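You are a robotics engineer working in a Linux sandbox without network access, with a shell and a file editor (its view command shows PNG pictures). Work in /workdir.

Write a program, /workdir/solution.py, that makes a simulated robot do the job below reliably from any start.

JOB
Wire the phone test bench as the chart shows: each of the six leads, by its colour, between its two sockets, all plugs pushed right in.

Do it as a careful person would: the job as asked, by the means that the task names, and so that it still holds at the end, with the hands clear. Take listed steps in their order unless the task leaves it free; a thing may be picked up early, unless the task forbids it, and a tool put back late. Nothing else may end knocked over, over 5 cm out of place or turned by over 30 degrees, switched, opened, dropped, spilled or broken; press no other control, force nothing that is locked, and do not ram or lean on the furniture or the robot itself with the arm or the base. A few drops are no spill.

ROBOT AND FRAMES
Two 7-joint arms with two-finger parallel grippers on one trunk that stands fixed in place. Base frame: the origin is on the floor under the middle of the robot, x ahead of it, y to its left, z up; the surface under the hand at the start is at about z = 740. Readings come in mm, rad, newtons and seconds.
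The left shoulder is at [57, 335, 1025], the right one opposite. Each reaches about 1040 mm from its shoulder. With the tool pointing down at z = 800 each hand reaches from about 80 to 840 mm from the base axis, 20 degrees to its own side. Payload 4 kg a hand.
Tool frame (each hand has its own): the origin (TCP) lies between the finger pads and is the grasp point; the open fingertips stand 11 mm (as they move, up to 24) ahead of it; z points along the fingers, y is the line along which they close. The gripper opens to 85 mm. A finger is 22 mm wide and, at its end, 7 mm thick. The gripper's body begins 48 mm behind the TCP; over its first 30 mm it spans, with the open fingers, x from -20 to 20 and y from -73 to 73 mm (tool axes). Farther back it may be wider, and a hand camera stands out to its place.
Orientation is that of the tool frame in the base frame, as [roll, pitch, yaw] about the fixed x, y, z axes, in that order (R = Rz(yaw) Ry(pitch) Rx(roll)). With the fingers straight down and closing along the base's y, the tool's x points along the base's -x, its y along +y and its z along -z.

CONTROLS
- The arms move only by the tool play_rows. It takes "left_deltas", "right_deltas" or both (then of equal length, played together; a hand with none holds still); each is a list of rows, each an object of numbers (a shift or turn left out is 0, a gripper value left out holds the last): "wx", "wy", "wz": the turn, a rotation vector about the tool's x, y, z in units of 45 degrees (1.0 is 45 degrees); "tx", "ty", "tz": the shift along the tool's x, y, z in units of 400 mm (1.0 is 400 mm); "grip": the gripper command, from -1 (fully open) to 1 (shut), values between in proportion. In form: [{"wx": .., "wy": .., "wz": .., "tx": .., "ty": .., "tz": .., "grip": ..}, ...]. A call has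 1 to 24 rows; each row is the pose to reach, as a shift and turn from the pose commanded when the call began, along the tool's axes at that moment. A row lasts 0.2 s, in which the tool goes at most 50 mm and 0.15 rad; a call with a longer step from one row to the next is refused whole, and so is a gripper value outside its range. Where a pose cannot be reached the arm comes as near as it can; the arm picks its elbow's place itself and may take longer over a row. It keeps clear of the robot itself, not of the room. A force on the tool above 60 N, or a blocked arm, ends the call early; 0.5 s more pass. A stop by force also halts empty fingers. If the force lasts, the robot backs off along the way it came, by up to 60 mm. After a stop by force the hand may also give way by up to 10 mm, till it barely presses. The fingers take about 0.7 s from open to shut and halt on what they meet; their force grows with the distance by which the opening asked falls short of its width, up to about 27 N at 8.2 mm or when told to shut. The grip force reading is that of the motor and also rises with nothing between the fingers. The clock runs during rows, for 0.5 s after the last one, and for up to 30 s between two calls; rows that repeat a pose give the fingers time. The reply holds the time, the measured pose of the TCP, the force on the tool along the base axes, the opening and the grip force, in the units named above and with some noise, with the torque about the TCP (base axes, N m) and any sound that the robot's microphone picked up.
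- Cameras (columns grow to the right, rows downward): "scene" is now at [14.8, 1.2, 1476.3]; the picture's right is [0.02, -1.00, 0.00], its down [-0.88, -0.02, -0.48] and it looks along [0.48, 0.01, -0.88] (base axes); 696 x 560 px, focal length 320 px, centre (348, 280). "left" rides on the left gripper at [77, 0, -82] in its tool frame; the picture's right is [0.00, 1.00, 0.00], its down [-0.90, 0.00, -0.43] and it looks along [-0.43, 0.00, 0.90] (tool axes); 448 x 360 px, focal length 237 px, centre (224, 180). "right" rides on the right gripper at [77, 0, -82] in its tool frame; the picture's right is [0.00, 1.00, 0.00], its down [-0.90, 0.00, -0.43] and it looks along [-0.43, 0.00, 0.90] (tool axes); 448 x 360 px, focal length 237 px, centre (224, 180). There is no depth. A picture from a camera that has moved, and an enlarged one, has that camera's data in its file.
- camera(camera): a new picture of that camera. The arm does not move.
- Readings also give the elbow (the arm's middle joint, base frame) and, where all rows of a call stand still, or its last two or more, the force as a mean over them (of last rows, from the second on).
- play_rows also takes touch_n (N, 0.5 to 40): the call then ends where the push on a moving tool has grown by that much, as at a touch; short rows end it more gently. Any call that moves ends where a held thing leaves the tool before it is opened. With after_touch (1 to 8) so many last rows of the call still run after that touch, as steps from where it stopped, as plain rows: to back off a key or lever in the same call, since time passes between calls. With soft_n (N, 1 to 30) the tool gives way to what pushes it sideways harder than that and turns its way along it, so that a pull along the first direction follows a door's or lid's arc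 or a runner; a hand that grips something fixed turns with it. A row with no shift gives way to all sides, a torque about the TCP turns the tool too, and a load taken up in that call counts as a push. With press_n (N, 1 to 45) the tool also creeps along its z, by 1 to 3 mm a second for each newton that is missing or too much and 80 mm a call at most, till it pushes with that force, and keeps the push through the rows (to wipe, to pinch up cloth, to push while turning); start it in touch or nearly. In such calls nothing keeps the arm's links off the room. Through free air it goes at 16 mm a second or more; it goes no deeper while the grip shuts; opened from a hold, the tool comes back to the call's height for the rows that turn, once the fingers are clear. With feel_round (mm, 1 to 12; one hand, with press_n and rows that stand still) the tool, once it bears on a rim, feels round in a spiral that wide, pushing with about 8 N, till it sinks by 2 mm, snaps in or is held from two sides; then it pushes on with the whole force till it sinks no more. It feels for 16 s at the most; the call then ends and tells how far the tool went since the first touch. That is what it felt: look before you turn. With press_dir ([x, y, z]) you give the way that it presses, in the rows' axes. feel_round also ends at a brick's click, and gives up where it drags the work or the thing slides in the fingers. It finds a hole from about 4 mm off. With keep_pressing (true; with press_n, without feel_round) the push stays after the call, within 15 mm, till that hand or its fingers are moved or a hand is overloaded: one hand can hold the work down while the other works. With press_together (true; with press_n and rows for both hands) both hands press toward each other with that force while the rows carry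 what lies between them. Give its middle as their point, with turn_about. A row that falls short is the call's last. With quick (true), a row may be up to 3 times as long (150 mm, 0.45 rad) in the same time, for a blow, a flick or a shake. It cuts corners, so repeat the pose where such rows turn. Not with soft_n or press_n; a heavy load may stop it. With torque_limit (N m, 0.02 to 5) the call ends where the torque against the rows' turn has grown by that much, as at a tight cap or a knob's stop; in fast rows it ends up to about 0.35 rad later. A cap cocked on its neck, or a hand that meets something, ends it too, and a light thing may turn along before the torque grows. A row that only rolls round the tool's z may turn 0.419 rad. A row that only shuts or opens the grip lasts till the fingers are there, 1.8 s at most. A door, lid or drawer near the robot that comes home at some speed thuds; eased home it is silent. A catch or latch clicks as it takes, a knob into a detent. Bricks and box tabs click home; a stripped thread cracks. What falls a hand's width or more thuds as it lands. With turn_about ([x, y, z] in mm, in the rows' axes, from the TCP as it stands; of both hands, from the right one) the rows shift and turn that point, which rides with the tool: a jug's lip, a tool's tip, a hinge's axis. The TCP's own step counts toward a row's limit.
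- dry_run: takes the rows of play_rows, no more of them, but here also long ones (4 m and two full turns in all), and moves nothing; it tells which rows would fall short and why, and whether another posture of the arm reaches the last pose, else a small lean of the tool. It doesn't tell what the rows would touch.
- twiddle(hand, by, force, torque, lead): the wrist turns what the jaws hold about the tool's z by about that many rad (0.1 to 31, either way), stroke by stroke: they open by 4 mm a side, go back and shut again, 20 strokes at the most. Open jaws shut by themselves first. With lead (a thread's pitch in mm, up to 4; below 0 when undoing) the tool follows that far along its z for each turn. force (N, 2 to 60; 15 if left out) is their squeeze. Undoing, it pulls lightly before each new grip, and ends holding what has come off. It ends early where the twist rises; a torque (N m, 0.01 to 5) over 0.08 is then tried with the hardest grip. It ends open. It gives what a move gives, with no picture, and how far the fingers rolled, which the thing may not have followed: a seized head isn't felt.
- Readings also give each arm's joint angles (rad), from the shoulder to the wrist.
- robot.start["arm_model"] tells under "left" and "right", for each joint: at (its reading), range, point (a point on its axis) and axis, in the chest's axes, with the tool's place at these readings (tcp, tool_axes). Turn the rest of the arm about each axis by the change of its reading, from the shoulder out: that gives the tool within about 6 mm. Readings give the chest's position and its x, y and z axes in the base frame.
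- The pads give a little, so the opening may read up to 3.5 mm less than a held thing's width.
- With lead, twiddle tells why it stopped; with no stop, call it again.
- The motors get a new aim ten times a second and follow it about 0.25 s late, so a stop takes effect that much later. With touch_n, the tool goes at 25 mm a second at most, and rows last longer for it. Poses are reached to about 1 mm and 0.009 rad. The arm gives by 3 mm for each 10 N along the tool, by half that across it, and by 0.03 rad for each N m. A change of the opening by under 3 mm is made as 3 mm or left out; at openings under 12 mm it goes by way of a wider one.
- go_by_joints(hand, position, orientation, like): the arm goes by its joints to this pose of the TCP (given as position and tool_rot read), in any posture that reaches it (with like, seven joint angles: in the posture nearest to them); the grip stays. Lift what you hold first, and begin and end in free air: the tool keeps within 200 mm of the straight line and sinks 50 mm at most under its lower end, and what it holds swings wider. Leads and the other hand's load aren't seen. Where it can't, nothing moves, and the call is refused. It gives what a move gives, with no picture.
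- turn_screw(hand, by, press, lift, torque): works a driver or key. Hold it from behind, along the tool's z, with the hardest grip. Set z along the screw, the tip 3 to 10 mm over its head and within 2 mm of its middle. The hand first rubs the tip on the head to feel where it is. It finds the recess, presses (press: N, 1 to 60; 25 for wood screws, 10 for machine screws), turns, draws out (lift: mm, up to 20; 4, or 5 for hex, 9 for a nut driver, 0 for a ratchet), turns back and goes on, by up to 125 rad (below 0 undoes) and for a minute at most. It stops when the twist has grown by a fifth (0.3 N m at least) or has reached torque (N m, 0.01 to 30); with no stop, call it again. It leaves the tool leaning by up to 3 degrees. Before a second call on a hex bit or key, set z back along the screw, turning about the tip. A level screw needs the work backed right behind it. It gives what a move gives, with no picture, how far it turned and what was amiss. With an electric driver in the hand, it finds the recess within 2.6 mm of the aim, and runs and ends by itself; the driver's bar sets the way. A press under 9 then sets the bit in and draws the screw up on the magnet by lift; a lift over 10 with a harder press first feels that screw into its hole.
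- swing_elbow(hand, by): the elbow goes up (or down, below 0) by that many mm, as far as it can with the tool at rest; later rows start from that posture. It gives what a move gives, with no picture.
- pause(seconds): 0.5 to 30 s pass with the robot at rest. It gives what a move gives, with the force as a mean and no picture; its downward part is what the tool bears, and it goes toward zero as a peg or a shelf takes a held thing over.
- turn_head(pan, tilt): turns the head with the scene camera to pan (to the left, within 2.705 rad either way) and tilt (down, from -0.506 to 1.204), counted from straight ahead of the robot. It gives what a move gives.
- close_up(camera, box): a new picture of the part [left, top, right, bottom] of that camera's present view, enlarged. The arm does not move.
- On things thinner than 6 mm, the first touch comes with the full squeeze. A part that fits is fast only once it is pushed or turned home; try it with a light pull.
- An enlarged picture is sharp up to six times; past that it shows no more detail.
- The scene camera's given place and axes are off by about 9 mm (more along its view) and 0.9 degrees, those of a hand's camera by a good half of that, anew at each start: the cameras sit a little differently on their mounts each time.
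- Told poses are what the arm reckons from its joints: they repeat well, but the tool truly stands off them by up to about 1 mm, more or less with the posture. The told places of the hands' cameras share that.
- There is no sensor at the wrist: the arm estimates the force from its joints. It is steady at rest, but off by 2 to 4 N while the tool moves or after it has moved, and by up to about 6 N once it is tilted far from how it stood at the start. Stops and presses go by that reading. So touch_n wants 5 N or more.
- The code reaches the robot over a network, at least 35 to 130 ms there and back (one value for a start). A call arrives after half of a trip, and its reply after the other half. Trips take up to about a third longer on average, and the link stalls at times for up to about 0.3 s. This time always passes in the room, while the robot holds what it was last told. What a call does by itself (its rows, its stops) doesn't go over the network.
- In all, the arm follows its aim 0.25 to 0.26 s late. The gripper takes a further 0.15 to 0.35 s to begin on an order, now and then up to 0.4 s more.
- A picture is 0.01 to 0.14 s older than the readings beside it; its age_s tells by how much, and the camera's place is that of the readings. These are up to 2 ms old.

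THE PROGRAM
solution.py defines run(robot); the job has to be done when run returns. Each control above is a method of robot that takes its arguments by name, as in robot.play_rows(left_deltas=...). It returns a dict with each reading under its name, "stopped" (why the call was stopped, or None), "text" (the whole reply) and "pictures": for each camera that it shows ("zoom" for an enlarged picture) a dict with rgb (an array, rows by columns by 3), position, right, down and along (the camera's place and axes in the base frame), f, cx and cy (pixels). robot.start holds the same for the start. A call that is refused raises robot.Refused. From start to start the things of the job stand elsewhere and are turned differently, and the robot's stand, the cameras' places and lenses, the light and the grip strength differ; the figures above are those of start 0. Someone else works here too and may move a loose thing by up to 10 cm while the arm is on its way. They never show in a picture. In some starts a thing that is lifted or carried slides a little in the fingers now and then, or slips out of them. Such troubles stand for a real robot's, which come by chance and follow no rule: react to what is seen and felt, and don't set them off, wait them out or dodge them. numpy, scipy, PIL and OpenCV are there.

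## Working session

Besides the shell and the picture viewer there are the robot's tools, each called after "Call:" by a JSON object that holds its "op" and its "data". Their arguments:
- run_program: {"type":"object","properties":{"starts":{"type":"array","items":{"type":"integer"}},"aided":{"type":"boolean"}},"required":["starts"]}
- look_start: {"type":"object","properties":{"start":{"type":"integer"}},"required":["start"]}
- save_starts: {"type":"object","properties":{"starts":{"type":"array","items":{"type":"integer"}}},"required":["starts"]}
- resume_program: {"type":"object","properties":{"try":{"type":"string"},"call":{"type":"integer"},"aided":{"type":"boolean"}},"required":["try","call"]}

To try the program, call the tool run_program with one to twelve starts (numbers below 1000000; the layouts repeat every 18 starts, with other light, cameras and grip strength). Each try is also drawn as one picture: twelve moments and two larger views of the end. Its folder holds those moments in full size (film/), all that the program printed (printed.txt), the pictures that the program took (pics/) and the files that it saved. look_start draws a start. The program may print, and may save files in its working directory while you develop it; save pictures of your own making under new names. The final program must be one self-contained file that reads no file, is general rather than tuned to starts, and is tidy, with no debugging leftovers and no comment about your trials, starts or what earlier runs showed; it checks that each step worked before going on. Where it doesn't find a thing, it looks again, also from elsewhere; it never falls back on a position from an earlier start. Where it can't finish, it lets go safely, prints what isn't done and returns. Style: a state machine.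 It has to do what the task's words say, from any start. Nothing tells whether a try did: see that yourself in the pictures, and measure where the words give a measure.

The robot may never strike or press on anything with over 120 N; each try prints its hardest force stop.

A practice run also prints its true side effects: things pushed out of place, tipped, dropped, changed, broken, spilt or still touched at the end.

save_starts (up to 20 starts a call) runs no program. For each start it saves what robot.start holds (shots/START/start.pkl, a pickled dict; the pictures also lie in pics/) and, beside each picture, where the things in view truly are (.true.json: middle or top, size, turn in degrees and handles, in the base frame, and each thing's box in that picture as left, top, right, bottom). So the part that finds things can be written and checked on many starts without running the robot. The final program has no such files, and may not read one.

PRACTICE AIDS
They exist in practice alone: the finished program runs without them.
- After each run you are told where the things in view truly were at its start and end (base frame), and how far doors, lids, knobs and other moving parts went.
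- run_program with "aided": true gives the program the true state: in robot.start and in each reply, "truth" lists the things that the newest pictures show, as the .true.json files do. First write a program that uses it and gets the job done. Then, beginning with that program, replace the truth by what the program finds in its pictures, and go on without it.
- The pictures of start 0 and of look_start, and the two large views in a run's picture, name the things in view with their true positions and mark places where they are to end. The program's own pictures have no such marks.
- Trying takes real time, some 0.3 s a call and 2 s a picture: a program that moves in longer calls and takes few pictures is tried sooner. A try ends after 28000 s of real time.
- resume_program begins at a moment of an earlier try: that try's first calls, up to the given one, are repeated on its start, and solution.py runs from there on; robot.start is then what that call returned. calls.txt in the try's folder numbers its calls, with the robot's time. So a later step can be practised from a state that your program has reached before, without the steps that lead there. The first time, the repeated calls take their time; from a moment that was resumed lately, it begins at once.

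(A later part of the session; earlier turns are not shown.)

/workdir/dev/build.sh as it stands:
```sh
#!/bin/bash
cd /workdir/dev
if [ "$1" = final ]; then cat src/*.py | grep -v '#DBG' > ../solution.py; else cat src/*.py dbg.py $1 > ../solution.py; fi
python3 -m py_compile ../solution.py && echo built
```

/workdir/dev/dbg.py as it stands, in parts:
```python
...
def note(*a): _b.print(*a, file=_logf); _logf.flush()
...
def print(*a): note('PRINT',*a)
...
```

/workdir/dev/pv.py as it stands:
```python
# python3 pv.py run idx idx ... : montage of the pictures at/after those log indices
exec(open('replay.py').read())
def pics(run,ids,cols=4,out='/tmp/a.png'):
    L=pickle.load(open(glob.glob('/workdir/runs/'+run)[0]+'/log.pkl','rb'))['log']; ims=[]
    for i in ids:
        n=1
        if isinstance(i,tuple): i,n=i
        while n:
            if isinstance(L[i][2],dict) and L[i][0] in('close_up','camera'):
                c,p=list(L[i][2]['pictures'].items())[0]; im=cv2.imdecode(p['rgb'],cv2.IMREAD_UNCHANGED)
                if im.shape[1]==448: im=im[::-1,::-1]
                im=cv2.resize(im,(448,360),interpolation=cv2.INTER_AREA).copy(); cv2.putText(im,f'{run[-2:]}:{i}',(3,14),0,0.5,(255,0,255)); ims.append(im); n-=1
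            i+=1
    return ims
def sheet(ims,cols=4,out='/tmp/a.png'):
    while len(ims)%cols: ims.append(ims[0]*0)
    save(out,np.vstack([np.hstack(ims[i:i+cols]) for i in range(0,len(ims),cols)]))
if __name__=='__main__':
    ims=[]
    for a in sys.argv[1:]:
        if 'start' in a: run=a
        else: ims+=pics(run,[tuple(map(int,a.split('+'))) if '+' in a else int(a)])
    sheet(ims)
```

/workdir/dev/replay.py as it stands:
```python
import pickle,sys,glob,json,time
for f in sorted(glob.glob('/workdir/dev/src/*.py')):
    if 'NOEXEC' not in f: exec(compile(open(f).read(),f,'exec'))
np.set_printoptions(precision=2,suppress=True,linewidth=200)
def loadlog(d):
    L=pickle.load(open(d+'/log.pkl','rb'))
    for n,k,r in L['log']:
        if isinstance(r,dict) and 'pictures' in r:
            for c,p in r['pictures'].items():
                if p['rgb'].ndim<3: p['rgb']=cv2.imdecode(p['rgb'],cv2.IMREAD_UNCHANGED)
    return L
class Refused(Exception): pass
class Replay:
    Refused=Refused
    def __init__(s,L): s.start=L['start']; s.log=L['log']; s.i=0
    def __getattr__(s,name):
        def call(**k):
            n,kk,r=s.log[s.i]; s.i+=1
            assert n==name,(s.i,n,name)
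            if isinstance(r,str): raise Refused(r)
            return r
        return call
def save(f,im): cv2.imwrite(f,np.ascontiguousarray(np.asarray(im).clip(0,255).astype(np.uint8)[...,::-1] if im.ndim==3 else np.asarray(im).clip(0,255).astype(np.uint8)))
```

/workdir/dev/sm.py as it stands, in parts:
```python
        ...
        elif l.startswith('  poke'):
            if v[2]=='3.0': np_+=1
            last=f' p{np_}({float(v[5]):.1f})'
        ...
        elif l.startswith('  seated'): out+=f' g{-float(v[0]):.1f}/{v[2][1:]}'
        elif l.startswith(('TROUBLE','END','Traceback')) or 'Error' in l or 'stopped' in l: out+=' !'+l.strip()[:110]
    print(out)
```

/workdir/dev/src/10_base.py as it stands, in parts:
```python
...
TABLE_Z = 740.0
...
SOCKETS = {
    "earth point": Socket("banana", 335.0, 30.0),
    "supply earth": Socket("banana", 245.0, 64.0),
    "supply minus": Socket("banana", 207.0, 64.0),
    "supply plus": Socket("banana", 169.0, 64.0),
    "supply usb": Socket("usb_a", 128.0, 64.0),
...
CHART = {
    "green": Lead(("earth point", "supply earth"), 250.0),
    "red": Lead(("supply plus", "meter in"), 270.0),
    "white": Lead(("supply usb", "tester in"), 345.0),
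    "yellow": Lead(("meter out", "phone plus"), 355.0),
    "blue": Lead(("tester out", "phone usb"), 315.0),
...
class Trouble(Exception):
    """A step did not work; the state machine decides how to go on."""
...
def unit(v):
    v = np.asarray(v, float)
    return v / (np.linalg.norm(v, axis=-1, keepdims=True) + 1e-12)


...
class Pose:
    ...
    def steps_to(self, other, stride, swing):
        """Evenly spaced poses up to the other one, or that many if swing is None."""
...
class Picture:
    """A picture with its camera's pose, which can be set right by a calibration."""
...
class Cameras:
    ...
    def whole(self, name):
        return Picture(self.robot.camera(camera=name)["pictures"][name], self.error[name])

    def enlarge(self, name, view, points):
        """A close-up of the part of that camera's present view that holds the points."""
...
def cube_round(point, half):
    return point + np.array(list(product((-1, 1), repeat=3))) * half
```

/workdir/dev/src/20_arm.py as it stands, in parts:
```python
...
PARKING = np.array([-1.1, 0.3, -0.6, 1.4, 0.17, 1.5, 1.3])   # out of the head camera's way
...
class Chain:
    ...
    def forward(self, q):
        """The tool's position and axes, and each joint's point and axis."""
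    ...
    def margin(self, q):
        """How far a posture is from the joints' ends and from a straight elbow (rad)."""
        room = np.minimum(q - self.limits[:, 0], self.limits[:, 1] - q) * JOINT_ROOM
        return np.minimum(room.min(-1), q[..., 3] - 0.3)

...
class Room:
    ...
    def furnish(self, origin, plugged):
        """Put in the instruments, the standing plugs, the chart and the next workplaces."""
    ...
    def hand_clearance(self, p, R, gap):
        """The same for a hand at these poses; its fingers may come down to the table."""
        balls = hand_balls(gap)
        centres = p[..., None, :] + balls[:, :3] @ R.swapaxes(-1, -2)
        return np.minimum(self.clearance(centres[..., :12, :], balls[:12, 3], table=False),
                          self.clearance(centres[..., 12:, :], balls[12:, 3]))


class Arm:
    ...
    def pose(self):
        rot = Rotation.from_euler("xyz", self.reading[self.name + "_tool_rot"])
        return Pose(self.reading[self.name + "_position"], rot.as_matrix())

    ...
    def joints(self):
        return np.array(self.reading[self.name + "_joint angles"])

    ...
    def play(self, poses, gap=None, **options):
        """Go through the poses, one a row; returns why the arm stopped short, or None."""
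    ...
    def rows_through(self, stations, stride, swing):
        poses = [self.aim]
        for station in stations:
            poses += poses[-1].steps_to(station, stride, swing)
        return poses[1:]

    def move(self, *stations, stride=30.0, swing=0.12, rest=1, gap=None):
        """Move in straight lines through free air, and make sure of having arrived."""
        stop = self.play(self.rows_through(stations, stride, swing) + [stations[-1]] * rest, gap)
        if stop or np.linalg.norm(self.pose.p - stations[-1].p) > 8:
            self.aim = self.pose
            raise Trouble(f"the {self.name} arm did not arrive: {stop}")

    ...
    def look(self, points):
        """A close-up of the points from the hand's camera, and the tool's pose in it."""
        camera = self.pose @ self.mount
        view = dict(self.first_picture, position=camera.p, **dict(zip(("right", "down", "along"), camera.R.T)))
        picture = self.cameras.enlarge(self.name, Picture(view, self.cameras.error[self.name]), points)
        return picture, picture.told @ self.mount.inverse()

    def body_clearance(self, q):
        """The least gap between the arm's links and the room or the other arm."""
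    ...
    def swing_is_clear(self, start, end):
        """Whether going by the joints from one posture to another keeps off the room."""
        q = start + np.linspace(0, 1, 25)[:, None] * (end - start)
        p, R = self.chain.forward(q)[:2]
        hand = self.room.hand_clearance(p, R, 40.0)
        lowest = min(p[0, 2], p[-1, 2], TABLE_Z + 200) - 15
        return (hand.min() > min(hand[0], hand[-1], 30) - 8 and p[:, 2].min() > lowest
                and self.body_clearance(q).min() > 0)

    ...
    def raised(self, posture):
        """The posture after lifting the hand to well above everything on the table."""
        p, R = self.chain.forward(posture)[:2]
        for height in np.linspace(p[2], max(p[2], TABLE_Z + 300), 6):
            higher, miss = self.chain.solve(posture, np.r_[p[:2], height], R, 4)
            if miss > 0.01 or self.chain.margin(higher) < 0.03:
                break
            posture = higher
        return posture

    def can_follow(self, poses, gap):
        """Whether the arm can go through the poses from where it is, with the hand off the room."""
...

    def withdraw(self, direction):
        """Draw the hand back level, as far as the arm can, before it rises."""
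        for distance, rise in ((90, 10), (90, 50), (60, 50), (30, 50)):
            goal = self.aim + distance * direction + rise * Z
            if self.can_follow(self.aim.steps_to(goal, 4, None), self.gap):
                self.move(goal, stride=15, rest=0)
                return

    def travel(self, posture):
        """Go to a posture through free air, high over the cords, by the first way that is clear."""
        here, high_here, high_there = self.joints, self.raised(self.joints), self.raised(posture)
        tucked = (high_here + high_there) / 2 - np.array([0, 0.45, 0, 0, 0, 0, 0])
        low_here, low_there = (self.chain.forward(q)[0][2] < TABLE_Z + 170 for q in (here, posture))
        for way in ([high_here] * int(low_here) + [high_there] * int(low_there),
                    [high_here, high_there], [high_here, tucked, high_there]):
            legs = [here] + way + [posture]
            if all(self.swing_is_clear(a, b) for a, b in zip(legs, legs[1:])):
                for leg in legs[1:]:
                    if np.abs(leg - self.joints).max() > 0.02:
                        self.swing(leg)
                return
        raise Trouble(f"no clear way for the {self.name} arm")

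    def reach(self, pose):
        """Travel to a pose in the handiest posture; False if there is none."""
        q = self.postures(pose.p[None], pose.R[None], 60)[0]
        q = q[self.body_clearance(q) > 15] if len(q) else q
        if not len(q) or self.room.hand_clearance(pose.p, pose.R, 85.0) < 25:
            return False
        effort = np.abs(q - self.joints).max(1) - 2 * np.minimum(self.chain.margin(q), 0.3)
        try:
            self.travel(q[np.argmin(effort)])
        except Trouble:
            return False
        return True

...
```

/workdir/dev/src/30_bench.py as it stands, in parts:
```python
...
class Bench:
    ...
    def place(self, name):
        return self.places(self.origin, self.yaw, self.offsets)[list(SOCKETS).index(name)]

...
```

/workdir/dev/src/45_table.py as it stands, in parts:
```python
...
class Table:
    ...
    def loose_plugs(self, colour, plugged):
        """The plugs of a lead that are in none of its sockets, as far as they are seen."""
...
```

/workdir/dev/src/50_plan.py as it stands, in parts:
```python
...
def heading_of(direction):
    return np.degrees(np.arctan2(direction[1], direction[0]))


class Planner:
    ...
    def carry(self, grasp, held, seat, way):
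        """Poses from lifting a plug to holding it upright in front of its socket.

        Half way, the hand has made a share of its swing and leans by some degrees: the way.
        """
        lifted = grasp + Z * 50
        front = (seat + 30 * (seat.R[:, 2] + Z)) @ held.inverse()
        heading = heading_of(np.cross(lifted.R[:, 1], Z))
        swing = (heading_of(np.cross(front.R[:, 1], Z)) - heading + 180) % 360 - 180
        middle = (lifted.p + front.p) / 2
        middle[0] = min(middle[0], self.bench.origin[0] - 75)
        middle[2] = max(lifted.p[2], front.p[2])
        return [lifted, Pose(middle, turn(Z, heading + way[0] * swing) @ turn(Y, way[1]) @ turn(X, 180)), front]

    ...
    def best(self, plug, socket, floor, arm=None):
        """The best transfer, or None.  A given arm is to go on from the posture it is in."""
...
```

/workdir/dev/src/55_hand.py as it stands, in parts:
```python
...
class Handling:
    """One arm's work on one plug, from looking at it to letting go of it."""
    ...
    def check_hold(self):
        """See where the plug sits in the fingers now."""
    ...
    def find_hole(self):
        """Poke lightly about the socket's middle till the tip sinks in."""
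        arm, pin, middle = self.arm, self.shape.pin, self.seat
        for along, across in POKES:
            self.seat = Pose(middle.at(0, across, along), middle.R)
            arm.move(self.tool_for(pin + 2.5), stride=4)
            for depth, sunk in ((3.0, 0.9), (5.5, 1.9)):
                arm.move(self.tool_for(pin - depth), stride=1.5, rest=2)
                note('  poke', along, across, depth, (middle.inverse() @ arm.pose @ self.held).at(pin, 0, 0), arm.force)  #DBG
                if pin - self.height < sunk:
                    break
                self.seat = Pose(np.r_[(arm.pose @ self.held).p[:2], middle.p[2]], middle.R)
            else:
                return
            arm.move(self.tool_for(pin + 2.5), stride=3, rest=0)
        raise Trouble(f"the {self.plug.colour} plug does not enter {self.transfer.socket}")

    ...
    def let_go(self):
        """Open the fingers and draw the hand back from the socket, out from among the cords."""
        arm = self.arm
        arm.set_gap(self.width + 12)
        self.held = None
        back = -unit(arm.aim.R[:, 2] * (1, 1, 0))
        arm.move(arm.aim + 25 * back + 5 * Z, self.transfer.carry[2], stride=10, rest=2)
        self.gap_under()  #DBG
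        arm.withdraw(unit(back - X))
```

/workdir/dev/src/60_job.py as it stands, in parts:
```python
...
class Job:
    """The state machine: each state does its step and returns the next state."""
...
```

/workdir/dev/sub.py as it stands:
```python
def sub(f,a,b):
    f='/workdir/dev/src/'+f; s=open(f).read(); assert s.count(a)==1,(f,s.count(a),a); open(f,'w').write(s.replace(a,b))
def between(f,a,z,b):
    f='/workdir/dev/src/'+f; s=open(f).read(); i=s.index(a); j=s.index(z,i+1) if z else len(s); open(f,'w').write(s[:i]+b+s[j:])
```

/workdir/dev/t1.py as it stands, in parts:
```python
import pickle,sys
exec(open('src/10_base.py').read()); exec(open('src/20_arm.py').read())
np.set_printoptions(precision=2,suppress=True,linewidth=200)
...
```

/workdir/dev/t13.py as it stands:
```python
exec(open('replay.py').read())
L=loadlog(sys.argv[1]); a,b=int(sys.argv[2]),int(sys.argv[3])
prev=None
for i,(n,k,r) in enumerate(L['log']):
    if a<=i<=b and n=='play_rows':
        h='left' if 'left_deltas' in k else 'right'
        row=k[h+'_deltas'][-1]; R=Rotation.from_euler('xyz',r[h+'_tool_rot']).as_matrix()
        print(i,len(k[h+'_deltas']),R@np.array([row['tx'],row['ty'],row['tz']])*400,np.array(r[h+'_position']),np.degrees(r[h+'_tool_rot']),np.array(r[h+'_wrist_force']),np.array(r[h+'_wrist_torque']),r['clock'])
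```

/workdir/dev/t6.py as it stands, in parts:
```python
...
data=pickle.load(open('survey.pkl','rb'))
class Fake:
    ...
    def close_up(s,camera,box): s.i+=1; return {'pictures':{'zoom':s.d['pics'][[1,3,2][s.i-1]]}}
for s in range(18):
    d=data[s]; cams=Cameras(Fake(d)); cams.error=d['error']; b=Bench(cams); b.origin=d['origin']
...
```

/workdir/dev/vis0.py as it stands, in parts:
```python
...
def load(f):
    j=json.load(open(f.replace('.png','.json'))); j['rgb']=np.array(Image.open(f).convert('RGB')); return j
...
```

```bash
cd /workdir/dev; python3 t13.py ../runs/012_start7 136 144 | cut -c1-140; python3 t13.py ../runs/012_start7 684 690| cut -c1-140; grep -A14 "== blue phone" ../runs/012_start7/notes.txt | grep -E "poke|rim" | head -n 9; python3 pv.py 012_start7 112+5 684+1 012_start15 236+1 012_start16 500+1
```

```text
137 1 [0. 0. 0.] [590.8 169.4 829.7] [-179.79   44.58 -179.79] [ 4.  -0.5  0.7] [-0.28  0.74 -0.02] 236.6
138 8 [-30.97  -0.5   29.87] [561.  168.7 859.8] [-179.68   45.09 -179.91] [ 3.4 -2.  -1.6] [-0.26  0.39 -0.07] 238.8
140 7 [-90.39   0.67   5.41] [491.7 163.  874.2] [-178.19   47.9  -178.99] [ 45.8 -10.8  -6.4] [-0.45 -0.41 -0.38] 240.8
141 1 [0. 0. 0.] [490.7 163.1 873.6] [-178.19   47.78 -178.71] [ 44.1 -12.5  -5.1] [-0.42 -0.4  -0.28] 242.1
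142 3 [ 0.1   1.41 59.98] [504.3 159.3 912.8] [-176.18   47.78 -178.48] [ 26.9  -7.  -15. ] [-0.66 -0.11 -0.49] 243.3
143 1 [0. 0. 0.] [509.6 158.5 910.4] [-175.38   47.96 -178.53] [ 3.1  0.1 -1.8] [-0.27  0.36 -0.14] 246.0
144 3 [ 0.74 -1.   59.99] [494.2 159.7 977.8] [-177.62   47.1  -179.11] [ 3.   0.3 -0.3] [-0.27  0.48 -0.18] 247.3
684 1 [0. 0. 0.] [593.9  -9.2 814.3] [-179.91   28.99 -179.91] [-2.3 -1.7  1.1] [ 0.13 -0.27  0.01] 1119.4
685 8 [-30.49  -0.44  29.61] [563.7  -9.4 844.3] [-179.91   28.99 -179.91] [-0.5 -1.7  0.7] [ 0.08 -0.21 -0.07] 1121.6
687 7 [-90.24   3.06   6.86] [491.9 -18.2 856.5] [-179.51   31.    178.36] [28.2 -3.3 -3.6] [-0.18 -0.92 -0.55] 1123.7
  rim -0.16 [-4.7  0.   8.7]
  poke 0 0.0 3.0 [ 0.66 -0.07 -0.79] [-3.7 -0.4  5.9]
  poke 1.4 0.0 3.0 [-0.2   0.09  1.57] [-4.4 -0.1  6.5]
  poke -1.4 0.0 3.0 [ 0.36  0.19 -0.73] [-7.8  0.7  7.4]
  poke 2.8 0.0 3.0 [-0.    0.09  2.47] [-5.8  2.1  5.9]
  poke -2.8 0.0 3.0 [-0.   -0.05 -3.13] [-5.4 -1.3  6.4]
  poke 0.7 0.9 3.0 [ 0.5   0.69 -0.13] [-3.1 -0.2  5.5]
  poke 0.7 -0.9 3.0 [ 0.64 -0.55  0.24] [-3.2 -0.2  5.8]
  poke -0.7 0.9 3.0 [ 0.1   1.19 -0.32] [-4.1  0.5  6.5]
```

View /tmp/a.png

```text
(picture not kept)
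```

```bash
cd /workdir/runs/012_start7; ls film; sed -n '138,146p' calls.txt | cut -c1-200
```

```text
00_0s.png
01_62s.png
02_104s.png
03_173s.png
04_235s.png
05_350s.png
06_479s.png
07_651s.png
08_719s.png
09_870s.png
10_986s.png
11_1124s.png
138 236.6 s play_rows
139 238.8 s play_rows
140 238.8 s close_up
141 240.8 s play_rows
142 242.1 s play_rows
143 243.3 s play_rows
144 246.0 s play_rows
145 247.3 s play_rows
146 248.1 s play_rows
```

```bash
cd /workdir/dev; python3 - <<'E'
from sub import *
sub('55_hand.py',"((3.0, 0.9), (5.5, 1.9))","((4.0, 0.35), (6.5, 1.6))")
sub('55_hand.py',"        arm.withdraw(unit(back - X))\n","        arm.withdraw()\n")
between('20_arm.py','    def withdraw(self','    def travel(','''    def withdraw(self):
        """Draw the fingers out of any loop of cord, along their axis and feeling for a snag."""
        back = -self.aim.R[:, 2]
        for direction in (back, unit(back + Z), Z):
            goal = self.aim + 90 * direction
            if self.can_follow(self.aim.steps_to(goal, 4, None), self.gap):
                stop = self.play(self.rows_through([goal], 5, 0.1), touch_n=9)
                note('  withdraw', direction, stop, self.force)  #DBG
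                if not stop:
                    return

''')
E
sed -i "s/v\[2\]=='3.0'/v[2]=='4.0'/" sm.py
cat > e6.py <<'E'
def snap(h):
    cams=h.arm.cameras; whole=Picture(h.whole.data,cams.error['scene'])
    a,b=[h.bench.place(n) for n in CHART[h.plug.colour].sockets]
    cams.enlarge('scene',whole,cube_round((a+b)/2+(-70,0,20),(130,abs(a[1]-b[1])/2+110,30)))
def carry(self):
    lifted, middle, front = self.transfer.carry
    self.whole=self.arm.cameras.whole('scene'); note('FILM',len(self.arm.robot.log)); snap(self)
    self.arm.move(lifted, stride=12, rest=2); self.check_hold(); snap(self)
    for st in lifted.steps_to(middle,3,None)+middle.steps_to(front,3,None):
        self.arm.move(st,stride=20,swing=0.1,rest=0); snap(self)
Handling.carry=carry
_ch=Job.choose
def choose(self):
    if len(self.plugged)>=4: return None
    for c in ('white','blue','black','yellow'): self.plugs[c]=[]
    return _ch(self)
Job.choose=choose
E
./build.sh e6.py
```

```text
built
```

Call:
{"op": "run_program", "data": {"starts": [7,16]}}

```text
start 7: the program ran to its end; ended at 423 s after 293 calls; force stops 0; side effects: none; picture: runs/013_start7/film.png
truly, at the start (base frame, mm): black lead middle [380.0, -36.0, 742.0]; black plug middle [377.0, 284.0, 745.0], turned 0.0 degrees; black plug middle [381.0, -355.0, 745.0], turned -180.0 degrees; green lead middle [444.0, 254.0, 743.0]; green plug middle [459.0, 402.0, 745.0], turned -6.0 degrees; green plug middle [428.0, 105.0, 745.0], turned 174.0 degrees; white lead middle [521.0, -215.0, 742.0]; white plug middle [527.0, -24.0, 744.0], turned 5.0 degrees; white plug middle [492.0, -405.0, 744.0], turned 169.0 degrees; red lead middle [541.0, 298.0, 743.0]; red plug middle [573.0, 454.0,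 745.0], turned -12.0 degrees; red plug middle [506.0, 142.0, 745.0], turned 168.0 degrees; blue lead middle [470.0, -88.0, 742.0]; blue plug middle [465.0, 89.0, 744.0], turned 1.0 degrees; blue plug middle [473.0, -264.0, 744.0], turned -179.0 degrees; yellow lead middle [567.0, -54.0, 742.0]
truly, at the end (base frame, mm): black lead middle [380.0, -36.0, 742.0]; black plug middle [377.0, 284.0, 745.0], turned 0.0 degrees; black plug middle [381.0, -355.0, 745.0], turned -180.0 degrees; green lead middle [575.0, 296.0, 827.0]; green plug middle [610.0, 335.0, 781.0], turned 116.0 degrees; green plug middle [610.0, 245.0, 815.0], turned 89.0 degrees; white lead middle [521.0, -215.0, 742.0]; white plug middle [527.0, -24.0, 744.0], turned 5.0 degrees; white plug middle [492.0, -405.0, 744.0], turned 169.0 degrees; red lead middle [574.0, 127.0, 856.0]; red plug middle [610.0, 169.0, 815.0], turned -179.0 degrees; red plug middle [610.0, 39.0, 797.0], turned 86.0 degrees; blue lead middle [470.0, -88.0, 742.0]; blue plug middle [465.0, 89.0, 744.0], turned 1.0 degrees; blue plug middle [473.0, -264.0, 744.0], turned -179.0 degrees; yellow lead middle [567.0, -54.0, 742.0]

start 16: the program ran to its end; ended at 41 s after 25 calls; force stops 0; side effects: none; picture: runs/013_start16/film.png
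truly, at the start (base frame, mm): black lead middle [344.0, -107.0, 742.0]; black plug middle [346.0, 213.0, 745.0], turned -1.0 degrees; black plug middle [339.0, -426.0, 745.0], turned 179.0 degrees; green lead middle [372.0, 227.0, 743.0]; green plug middle [368.0, 377.0, 745.0], turned 1.0 degrees; green plug middle [374.0, 78.0, 745.0], turned -179.0 degrees; white lead middle [387.0, -249.0, 742.0]; white plug middle [392.0, -57.0, 744.0], turned -2.0 degrees; white plug middle [379.0, -441.0, 744.0], turned 178.0 degrees; red lead middle [457.0, 190.0, 743.0]; red plug middle [491.0, 345.0, 745.0], turned -13.0 degrees; red plug middle [420.0, 34.0, 745.0], turned 167.0 degrees; blue lead middle [481.0, -283.0, 742.0]; blue plug middle [435.0, -113.0, 744.0], turned 15.0 degrees; blue plug middle [524.0, -454.0, 744.0], turned -165.0 degrees; yellow lead middle [481.0, -53.0, 742.0]
truly, at the end (base frame, mm): black lead middle [344.0, -107.0, 742.0]; black plug middle [346.0, 213.0, 745.0], turned -1.0 degrees; black plug middle [339.0, -426.0, 745.0], turned 179.0 degrees; green lead middle [372.0, 227.0, 743.0]; green plug middle [368.0, 377.0, 745.0], turned 1.0 degrees; green plug middle [374.0, 78.0, 745.0], turned -179.0 degrees; white lead middle [387.0, -249.0, 742.0]; white plug middle [392.0, -57.0, 744.0], turned -2.0 degrees; white plug middle [379.0, -441.0, 744.0], turned 178.0 degrees; red lead middle [457.0, 190.0, 743.0]; red plug middle [491.0, 345.0, 745.0], turned -13.0 degrees; red plug middle [420.0, 34.0, 745.0], turned 167.0 degrees; blue lead middle [481.0, -283.0, 742.0]; blue plug middle [435.0, -113.0, 744.0], turned 15.0 degrees; blue plug middle [524.0, -454.0, 744.0], turned -165.0 degrees; yellow lead middle [481.0, -53.0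, 742.0]
```

```bash
cd /workdir/dev; cat ../runs/013_start16/notes.txt; python3 sm.py 013_start7;  grep -E "FILM|withdraw" ../runs/013_start7/notes.txt; cat > film.py <<'E'
exec(open('pv.py').read().split("if __name__")[0])
run=sys.argv[1]; d=glob.glob('/workdir/runs/'+run)[0]; L=pickle.load(open(d+'/log.pkl','rb'))['log']
starts=[int(l.split()[1]) for l in open(d+'/notes.txt') if l.startswith('FILM')]; ims=[]
for n in sys.argv[2:]:
    ids=[i for i in range(starts[int(n)],len(L)) if L[i][0]=='close_up' and L[i][1]['camera']=='scene'][:8]
    ims+=pics(run,ids)
sheet(ims)
E
python3 film.py 013_start7 1 3
```

```text
PRINT no clear way for the left arm
TROUBLE no clear way for the left arm 25
END 0 41.4 31 cpu 1
# 013_start7
red met.in l45 c1.2 @51 f0.9 h0.1/.59 h0.0/.3 s.94 rim0.3 p3(-2.4) P0.0/23N h-0.2/.56 g-0.5/.84
red sup.plus l45 c1.6 @117 f0.8 h-0.3/.33 h-0.1/.42 s.76 rim0.2 p1(-1.0) P-0.1/23N h0.7/.35 g-0.2/.81 !PRINT    stopped 171 play_rows stopped in row 13 (left hand): the force on the tool changed by as much as was  !withdraw [-0.71 -0.    0.71] stopped in row 13 (left hand): the force on the tool changed by as much as was as !PRINT    stopped 172 play_rows stopped in row 5 (left hand): the force on the tool changed by as much as was a !withdraw [-0.38 -0.    0.92] stopped in row 5 (left hand): the force on the tool changed by as much as was ask
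gre sup.eart l45 c1.3 @178 f0.88 h0.0/.58 h0.0/.48 s.96 rim0.3 p1(-1.7) P-0.1/22N h0.2/.45 g-0.4/.84
gre ear.poin l45 c1.9 @235 f0.73 h-0.0/.47 h-0.1/.29 s.71 rim0.2 p1(-1.5) P-0.1/23N h-0.2/.57 g-0.4/.85 !END 4 422.8 481 cpu 17
FILM 63
  withdraw [-0.71 -0.    0.71] None [ 2.8 -0.5 -1.3]
FILM 129
  withdraw [-0.71 -0.    0.71] stopped in row 13 (left hand): the force on the tool changed by as much as was asked; the commanded pose now lies on the row's line, as far along as the tool got [ 5.3 -2.4 -3.7]
  withdraw [-0.38 -0.    0.92] stopped in row 5 (left hand): the force on the tool changed by as much as was asked; the commanded pose now lies on the row's line, as far along as the tool got [10.2 -3.  -5.2]
  withdraw [0. 0. 1.] None [ 0.8 -0.5 -1.8]
FILM 190
  withdraw [-0.71 -0.    0.71] None [ 2.  -0.7 -0.9]
FILM 247
  withdraw [-0.64 -0.3   0.71] None [ 2.1  0.3 -0.5]
```

View /tmp/a.png

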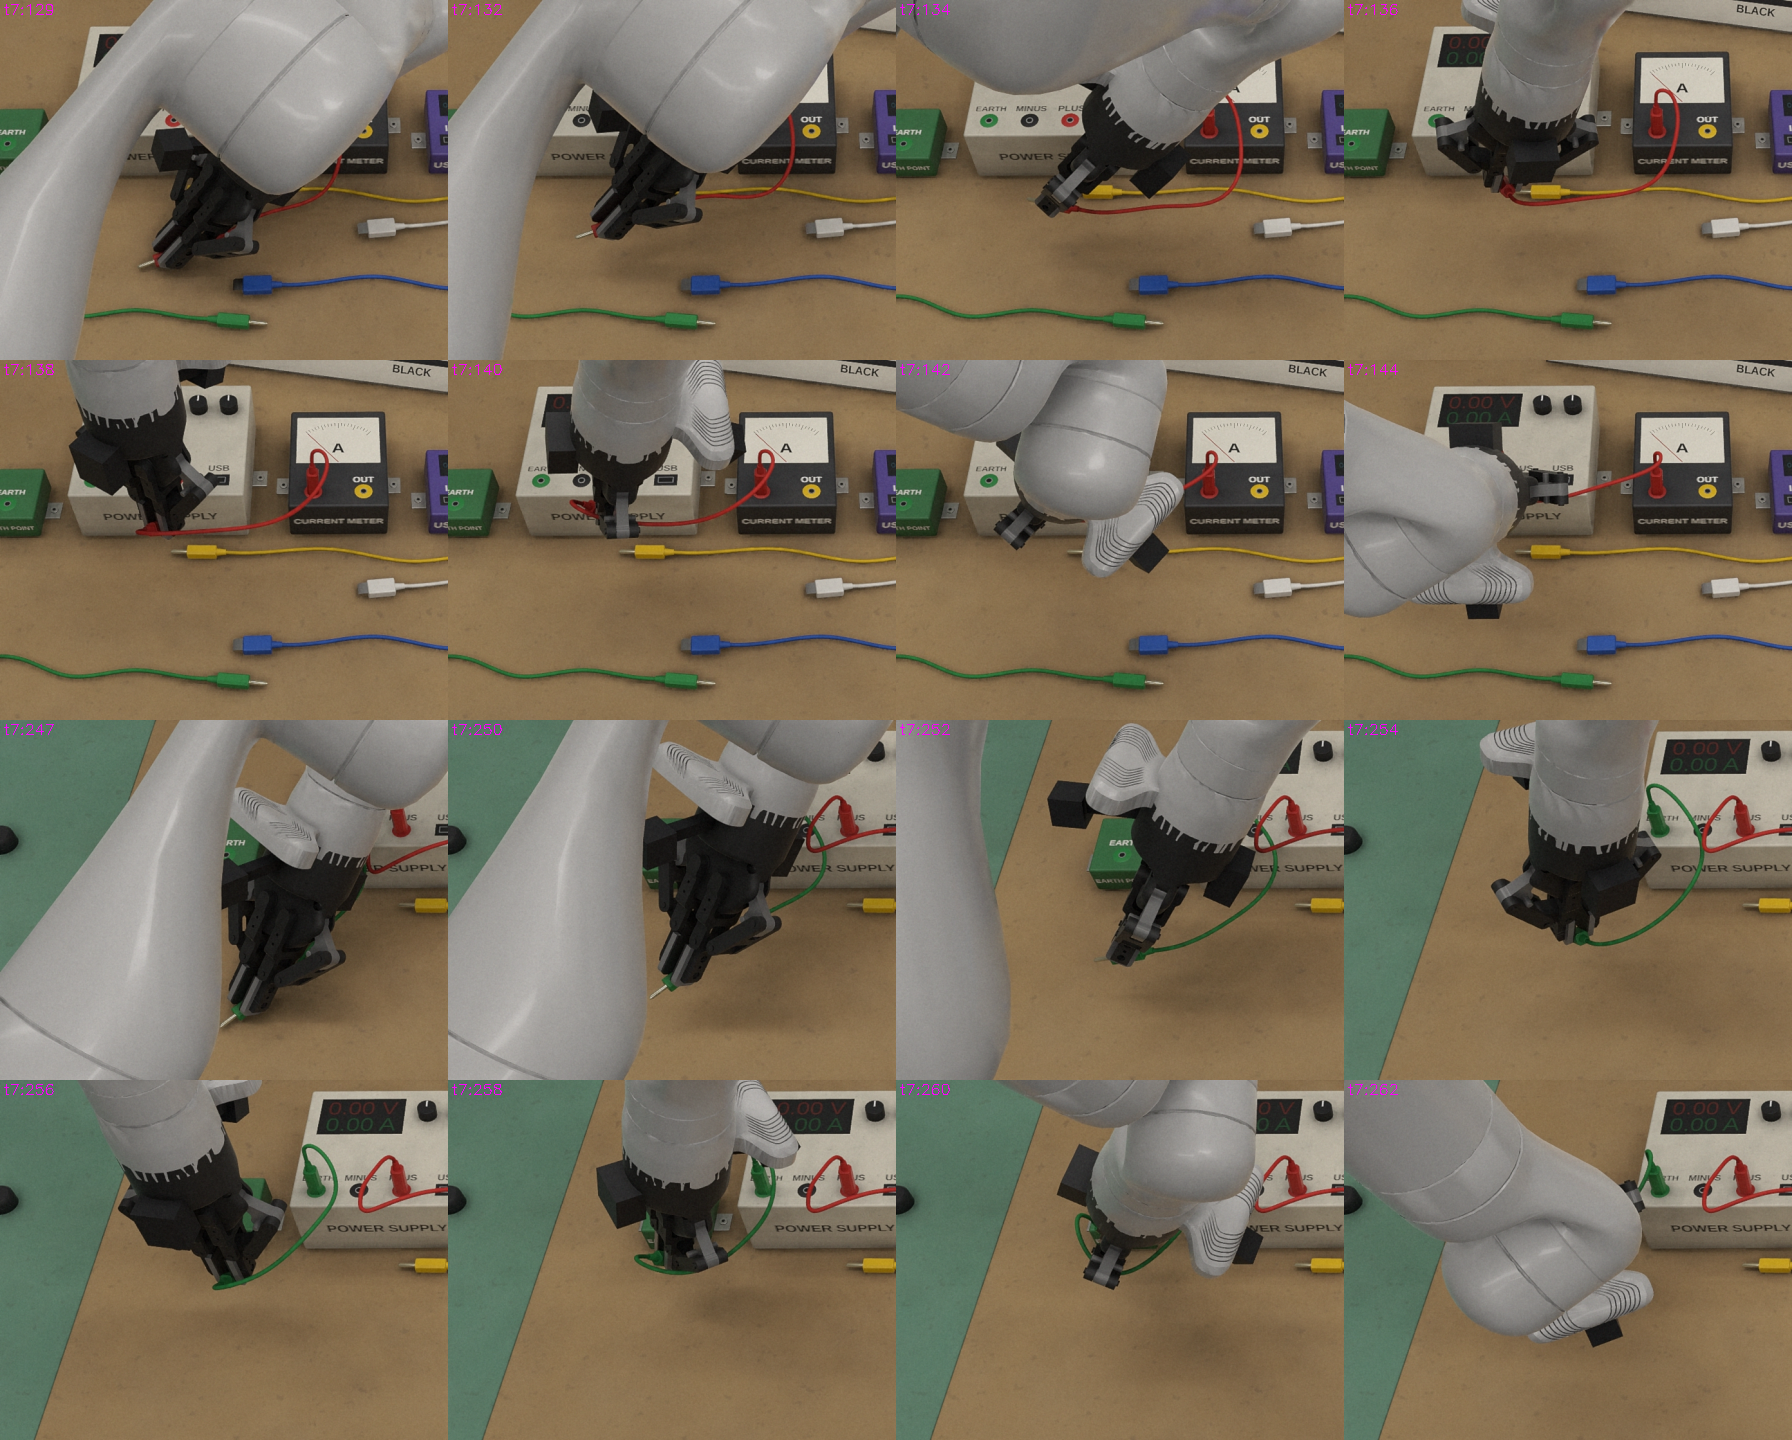

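```bash
cd /workdir/dev; python3 - <<'E'
from sub import *
sub('50_plan.py','''        heading = heading_of(np.cross(lifted.R[:, 1], Z))
        swing = (heading_of(np.cross(front.R[:, 1], Z)) - heading + 180) % 360 - 180''','''        heading = heading_of(np.cross(Z, lifted.R[:, 1]))
        swing = (heading_of(np.cross(Z, front.R[:, 1])) - heading + 180) % 360 - 180''')
between('20_arm.py','    def travel(self','    def reach(','''    def travel(self, posture):
        """Go to a posture through free air, high over the cords, by the first way that is clear."""
        here, high_here, high_there = self.joints, self.raised(self.joints), self.raised(posture)
        low_here, low_there = (int(self.chain.forward(q)[0][2] < TABLE_Z + 170) for q in (here, posture))
        tucked = (high_here + high_there) / 2 - np.array([0, 0.45, 0, 0, 0, 0, 0])
        detours = tucked + np.random.default_rng(0).normal(size=(60, 7)) * np.linspace(0, 0.7, 60)[:, None]
        ways = [[high_here] * low_here + [high_there] * low_there, [high_here, high_there]]
        ways += [[high_here, q, high_there] for q in detours if self.chain.margin(q) > 0.05]
        for way in ways:
            legs = [here] + way + [posture]
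            if all(self.swing_is_clear(a, b) for a, b in zip(legs, legs[1:])):
                for leg in legs[1:]:
                    if np.abs(leg - self.joints).max() > 0.02:
                        self.swing(leg)
                return
        raise Trouble(f"no clear way for the {self.name} arm")

''')
E
cat > setup.py <<'E'
exec(open('t6.py').read().split("for s in range(18)")[0])
def put(a,q):
    p,R=a.chain.forward(q)[:2]
    a.reading=dict(a.reading,**{a.name+'_joint angles':q,a.name+'_position':p,a.name+'_tool_rot':Rotation.from_matrix(R).as_euler('xyz')}); a.aim=a.pose
def note(*a): pass
def setup(s):
    d=data[s]; robot=Fake(d); robot.start=d['start']; J=Job(robot); J.cameras.error=d['error']; J.bench.origin=d['origin']
    J.table.look(); J.room.furnish(J.bench.origin,[])
    for a in J.arms: put(a,PARKING); a.parked=True
    return J
E
cat > t8.py <<'E'
exec(open('setup.py').read())
for s in range(18):
    J=setup(s); out='';t0=time.time()
    for c in CHART:
        out+=f' |{c[:3]}'
        for p in sorted(J.table.loose_plugs(c,[]),key=lambda p:-p.pose.p[1]):
            for so in CHART[c].sockets:
                if SOCKETS[so].kind!=p.kind: continue
                t=J.planner.best(p,so,J.bench.origin[2]+0.8)
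                out+=' -' if t is None else f' {t.arm.name[0]}{t.cost:.0f}'
    print(s,int(J.bench.origin[0]),out,f'{time.time()-t0:.0f}s')
E
python3 t8.py; cat > t18.py <<'E'
exec(open('setup.py').read())
J=setup(16); L=loadlog('../runs/013_start16'); a=J.arms[0]
q=np.array([r for n,k,r in L['log'] if isinstance(r,dict) and 'left_joint angles' in r][-1]['left_joint angles']); put(a,q); print(q,a.pose.p)
h=a.raised(q); print(h,a.chain.forward(h)[0])
for s,e in ((q,h),(h,PARKING)):
    Q=s+np.linspace(0,1,9)[:,None]*(e-s); p,R=a.chain.forward(Q)[:2]; print(a.room.hand_clearance(p,R,40.),a.body_clearance(Q),p[:,2])
E
python3 t18.py
```

```text
0 510  |gre l3 l2 l2 l2 |red l2 r1 - - |whi r1 r1 l1 l1 |yel - - l1 l1 |blu r2 r3 |bla r2 l1 r1 l2 7s
1 509  |gre r2 r2 l2 l2 |red r1 r1 - - |whi r2 - r2 r4 |yel - - l1 r2 |blu r3 r3 |bla l1 r2 r1 r3 8s
2 709  |gre l1 l1 l1 l1 |red l1 l2 l1 l1 |whi r1 r1 r2 r2 |yel r3 r3 - - |blu r1 r1 |bla l1 r1 l1 r1 7s
3 610  |gre l2 l2 l1 l1 |red r1 r1 - - |whi r1 r1 l1 r2 |yel - - - - |blu r1 r1 |bla l2 r1 l1 r1 5s
4 560  |gre l2 r2 l2 l1 |red r1 r1 l1 l1 |whi r1 r2 l1 r2 |yel - - l1 r2 |blu r2 - |bla r1 r2 l1 r2 6s
5 509  |gre r2 r2 l2 l2 |red r1 r1 l2 l2 |whi r2 r2 l1 l2 |yel r1 l2 l1 l1 |blu - - |bla r1 l2 r1 r3 8s
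6 559  |gre l2 r2 l2 l1 |red r1 r1 l2 l2 |whi - - r2 r2 |yel - - l1 r2 |blu r2 r2 |bla r2 r2 l1 r2 5s
7 610  |gre l2 l1 l1 l1 |red l1 l2 l1 l1 |whi r1 r1 l1 r2 |yel - - l3 r4 |blu r1 r2 |bla r2 r1 l1 r1 6s
8 510  |gre l3 l2 l3 l3 |red l2 r1 l2 l1 |whi r1 r1 l1 l1 |yel r1 r2 l1 l1 |blu r2 r3 |bla r2 l2 r1 l1 10s
9 610  |gre l2 l2 l1 l1 |red l2 r2 - - |whi r1 r1 l1 r2 |yel - - l1 r1 |blu r1 r1 |bla l2 r1 l1 r1 6s
10 609  |gre l2 l1 l1 l1 |red l2 l2 l1 l1 |whi r1 r1 l1 l1 |yel - - l3 r4 |blu r1 r1 |bla l2 r1 l1 r1 7s
11 559  |gre l2 l2 l2 l2 |red l3 l2 - - |whi r1 r1 r2 l2 |yel - - l1 l1 |blu r1 r2 |bla l2 r1 r2 r2 6s
12 659  |gre l2 l1 l1 l1 |red l1 l2 l1 l1 |whi r1 r1 l1 r2 |yel - - l1 r2 |blu r1 r1 |bla l2 r1 r2 r1 6s
13 710  |gre l2 l1 l1 l1 |red l2 l2 l1 l1 |whi r1 r1 r2 r2 |yel l2 l3 r2 r2 |blu r1 r1 |bla l1 r1 l1 r1 6s
14 510  |gre l3 l3 l2 l2 |red l2 l2 l2 l1 |whi - - r2 l1 |yel r3 l3 l2 l2 |blu r1 l2 |bla r2 r2 r2 l2 9s
15 560  |gre l2 l2 l2 l2 |red l2 l1 l2 l1 |whi r2 r2 l1 l1 |yel - - l2 l2 |blu r1 r2 |bla l2 l2 r2 l2 5s
16 559  |gre l2 l2 l2 l1 |red l2 r1 l1 l1 |whi r1 r1 l1 r2 |yel r1 r2 l1 r2 |blu r2 - |bla l2 r2 l1 r2 6s
17 711  |gre l2 l1 l1 l1 |red l2 l2 - - |whi r2 r1 r2 r2 |yel - - r2 r2 |blu r1 r1 |bla l1 r1 l1 r1 5s
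[ 1.24  0.72  0.47  1.52  2.83 -0.47 -0.1 ] [ 486.08 -186.69  895.72]
[ 1.28  0.58  0.57  1.28  2.91 -0.85 -0.15] [ 486.08 -186.69 1040.  ]
[161.82 179.1  196.67 214.49 232.52 250.74 269.09 287.56 306.1 ] [  9.3    6.24   3.21   0.2   -2.79  -5.7   -8.08  -9.74 -10.56] [ 895.72  913.06  930.66  948.5   966.54  984.74 1003.07 1021.51 1040.  ]
[289.51 195.11 172.26 219.62 218.62 135.38 117.54 105.23 119.7 ] [-10.56  56.8  117.83 158.91 184.06 200.46 212.59 220.03 222.32] [1040.   1103.22 1193.31 1261.25 1274.92 1233.22 1163.67 1106.56 1094.97]
```

```bash
cd /workdir/dev; python3 - <<'E'
from sub import *
sub('20_arm.py','''            if miss > 0.01 or self.chain.margin(higher) < 0.03:''','''            if miss > 0.01 or self.chain.margin(higher) < 0.03 or self.body_clearance(higher) < 2:''')
sub('20_arm.py','''                and self.body_clearance(q).min() > 0)''','''                and body.min() > min(body[0] - 2, 0))''')
sub('20_arm.py','''        hand = self.room.hand_clearance(p, R, 40.0)
''','''        hand, body = self.room.hand_clearance(p, R, 40.0), self.body_clearance(q)
''')
E
sed -i "s/or 'stopped' in l: out+=' !'+l.strip()\[:110\]/or 'stopped' in l: out+=' !'+(l.strip()[:100].replace('TROUBLE ','') if 'stopped' not in l else '' if 'withdraw' in l else 'stop@'+w[2])/" sm.py; ./build.sh
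```

```text
built
```

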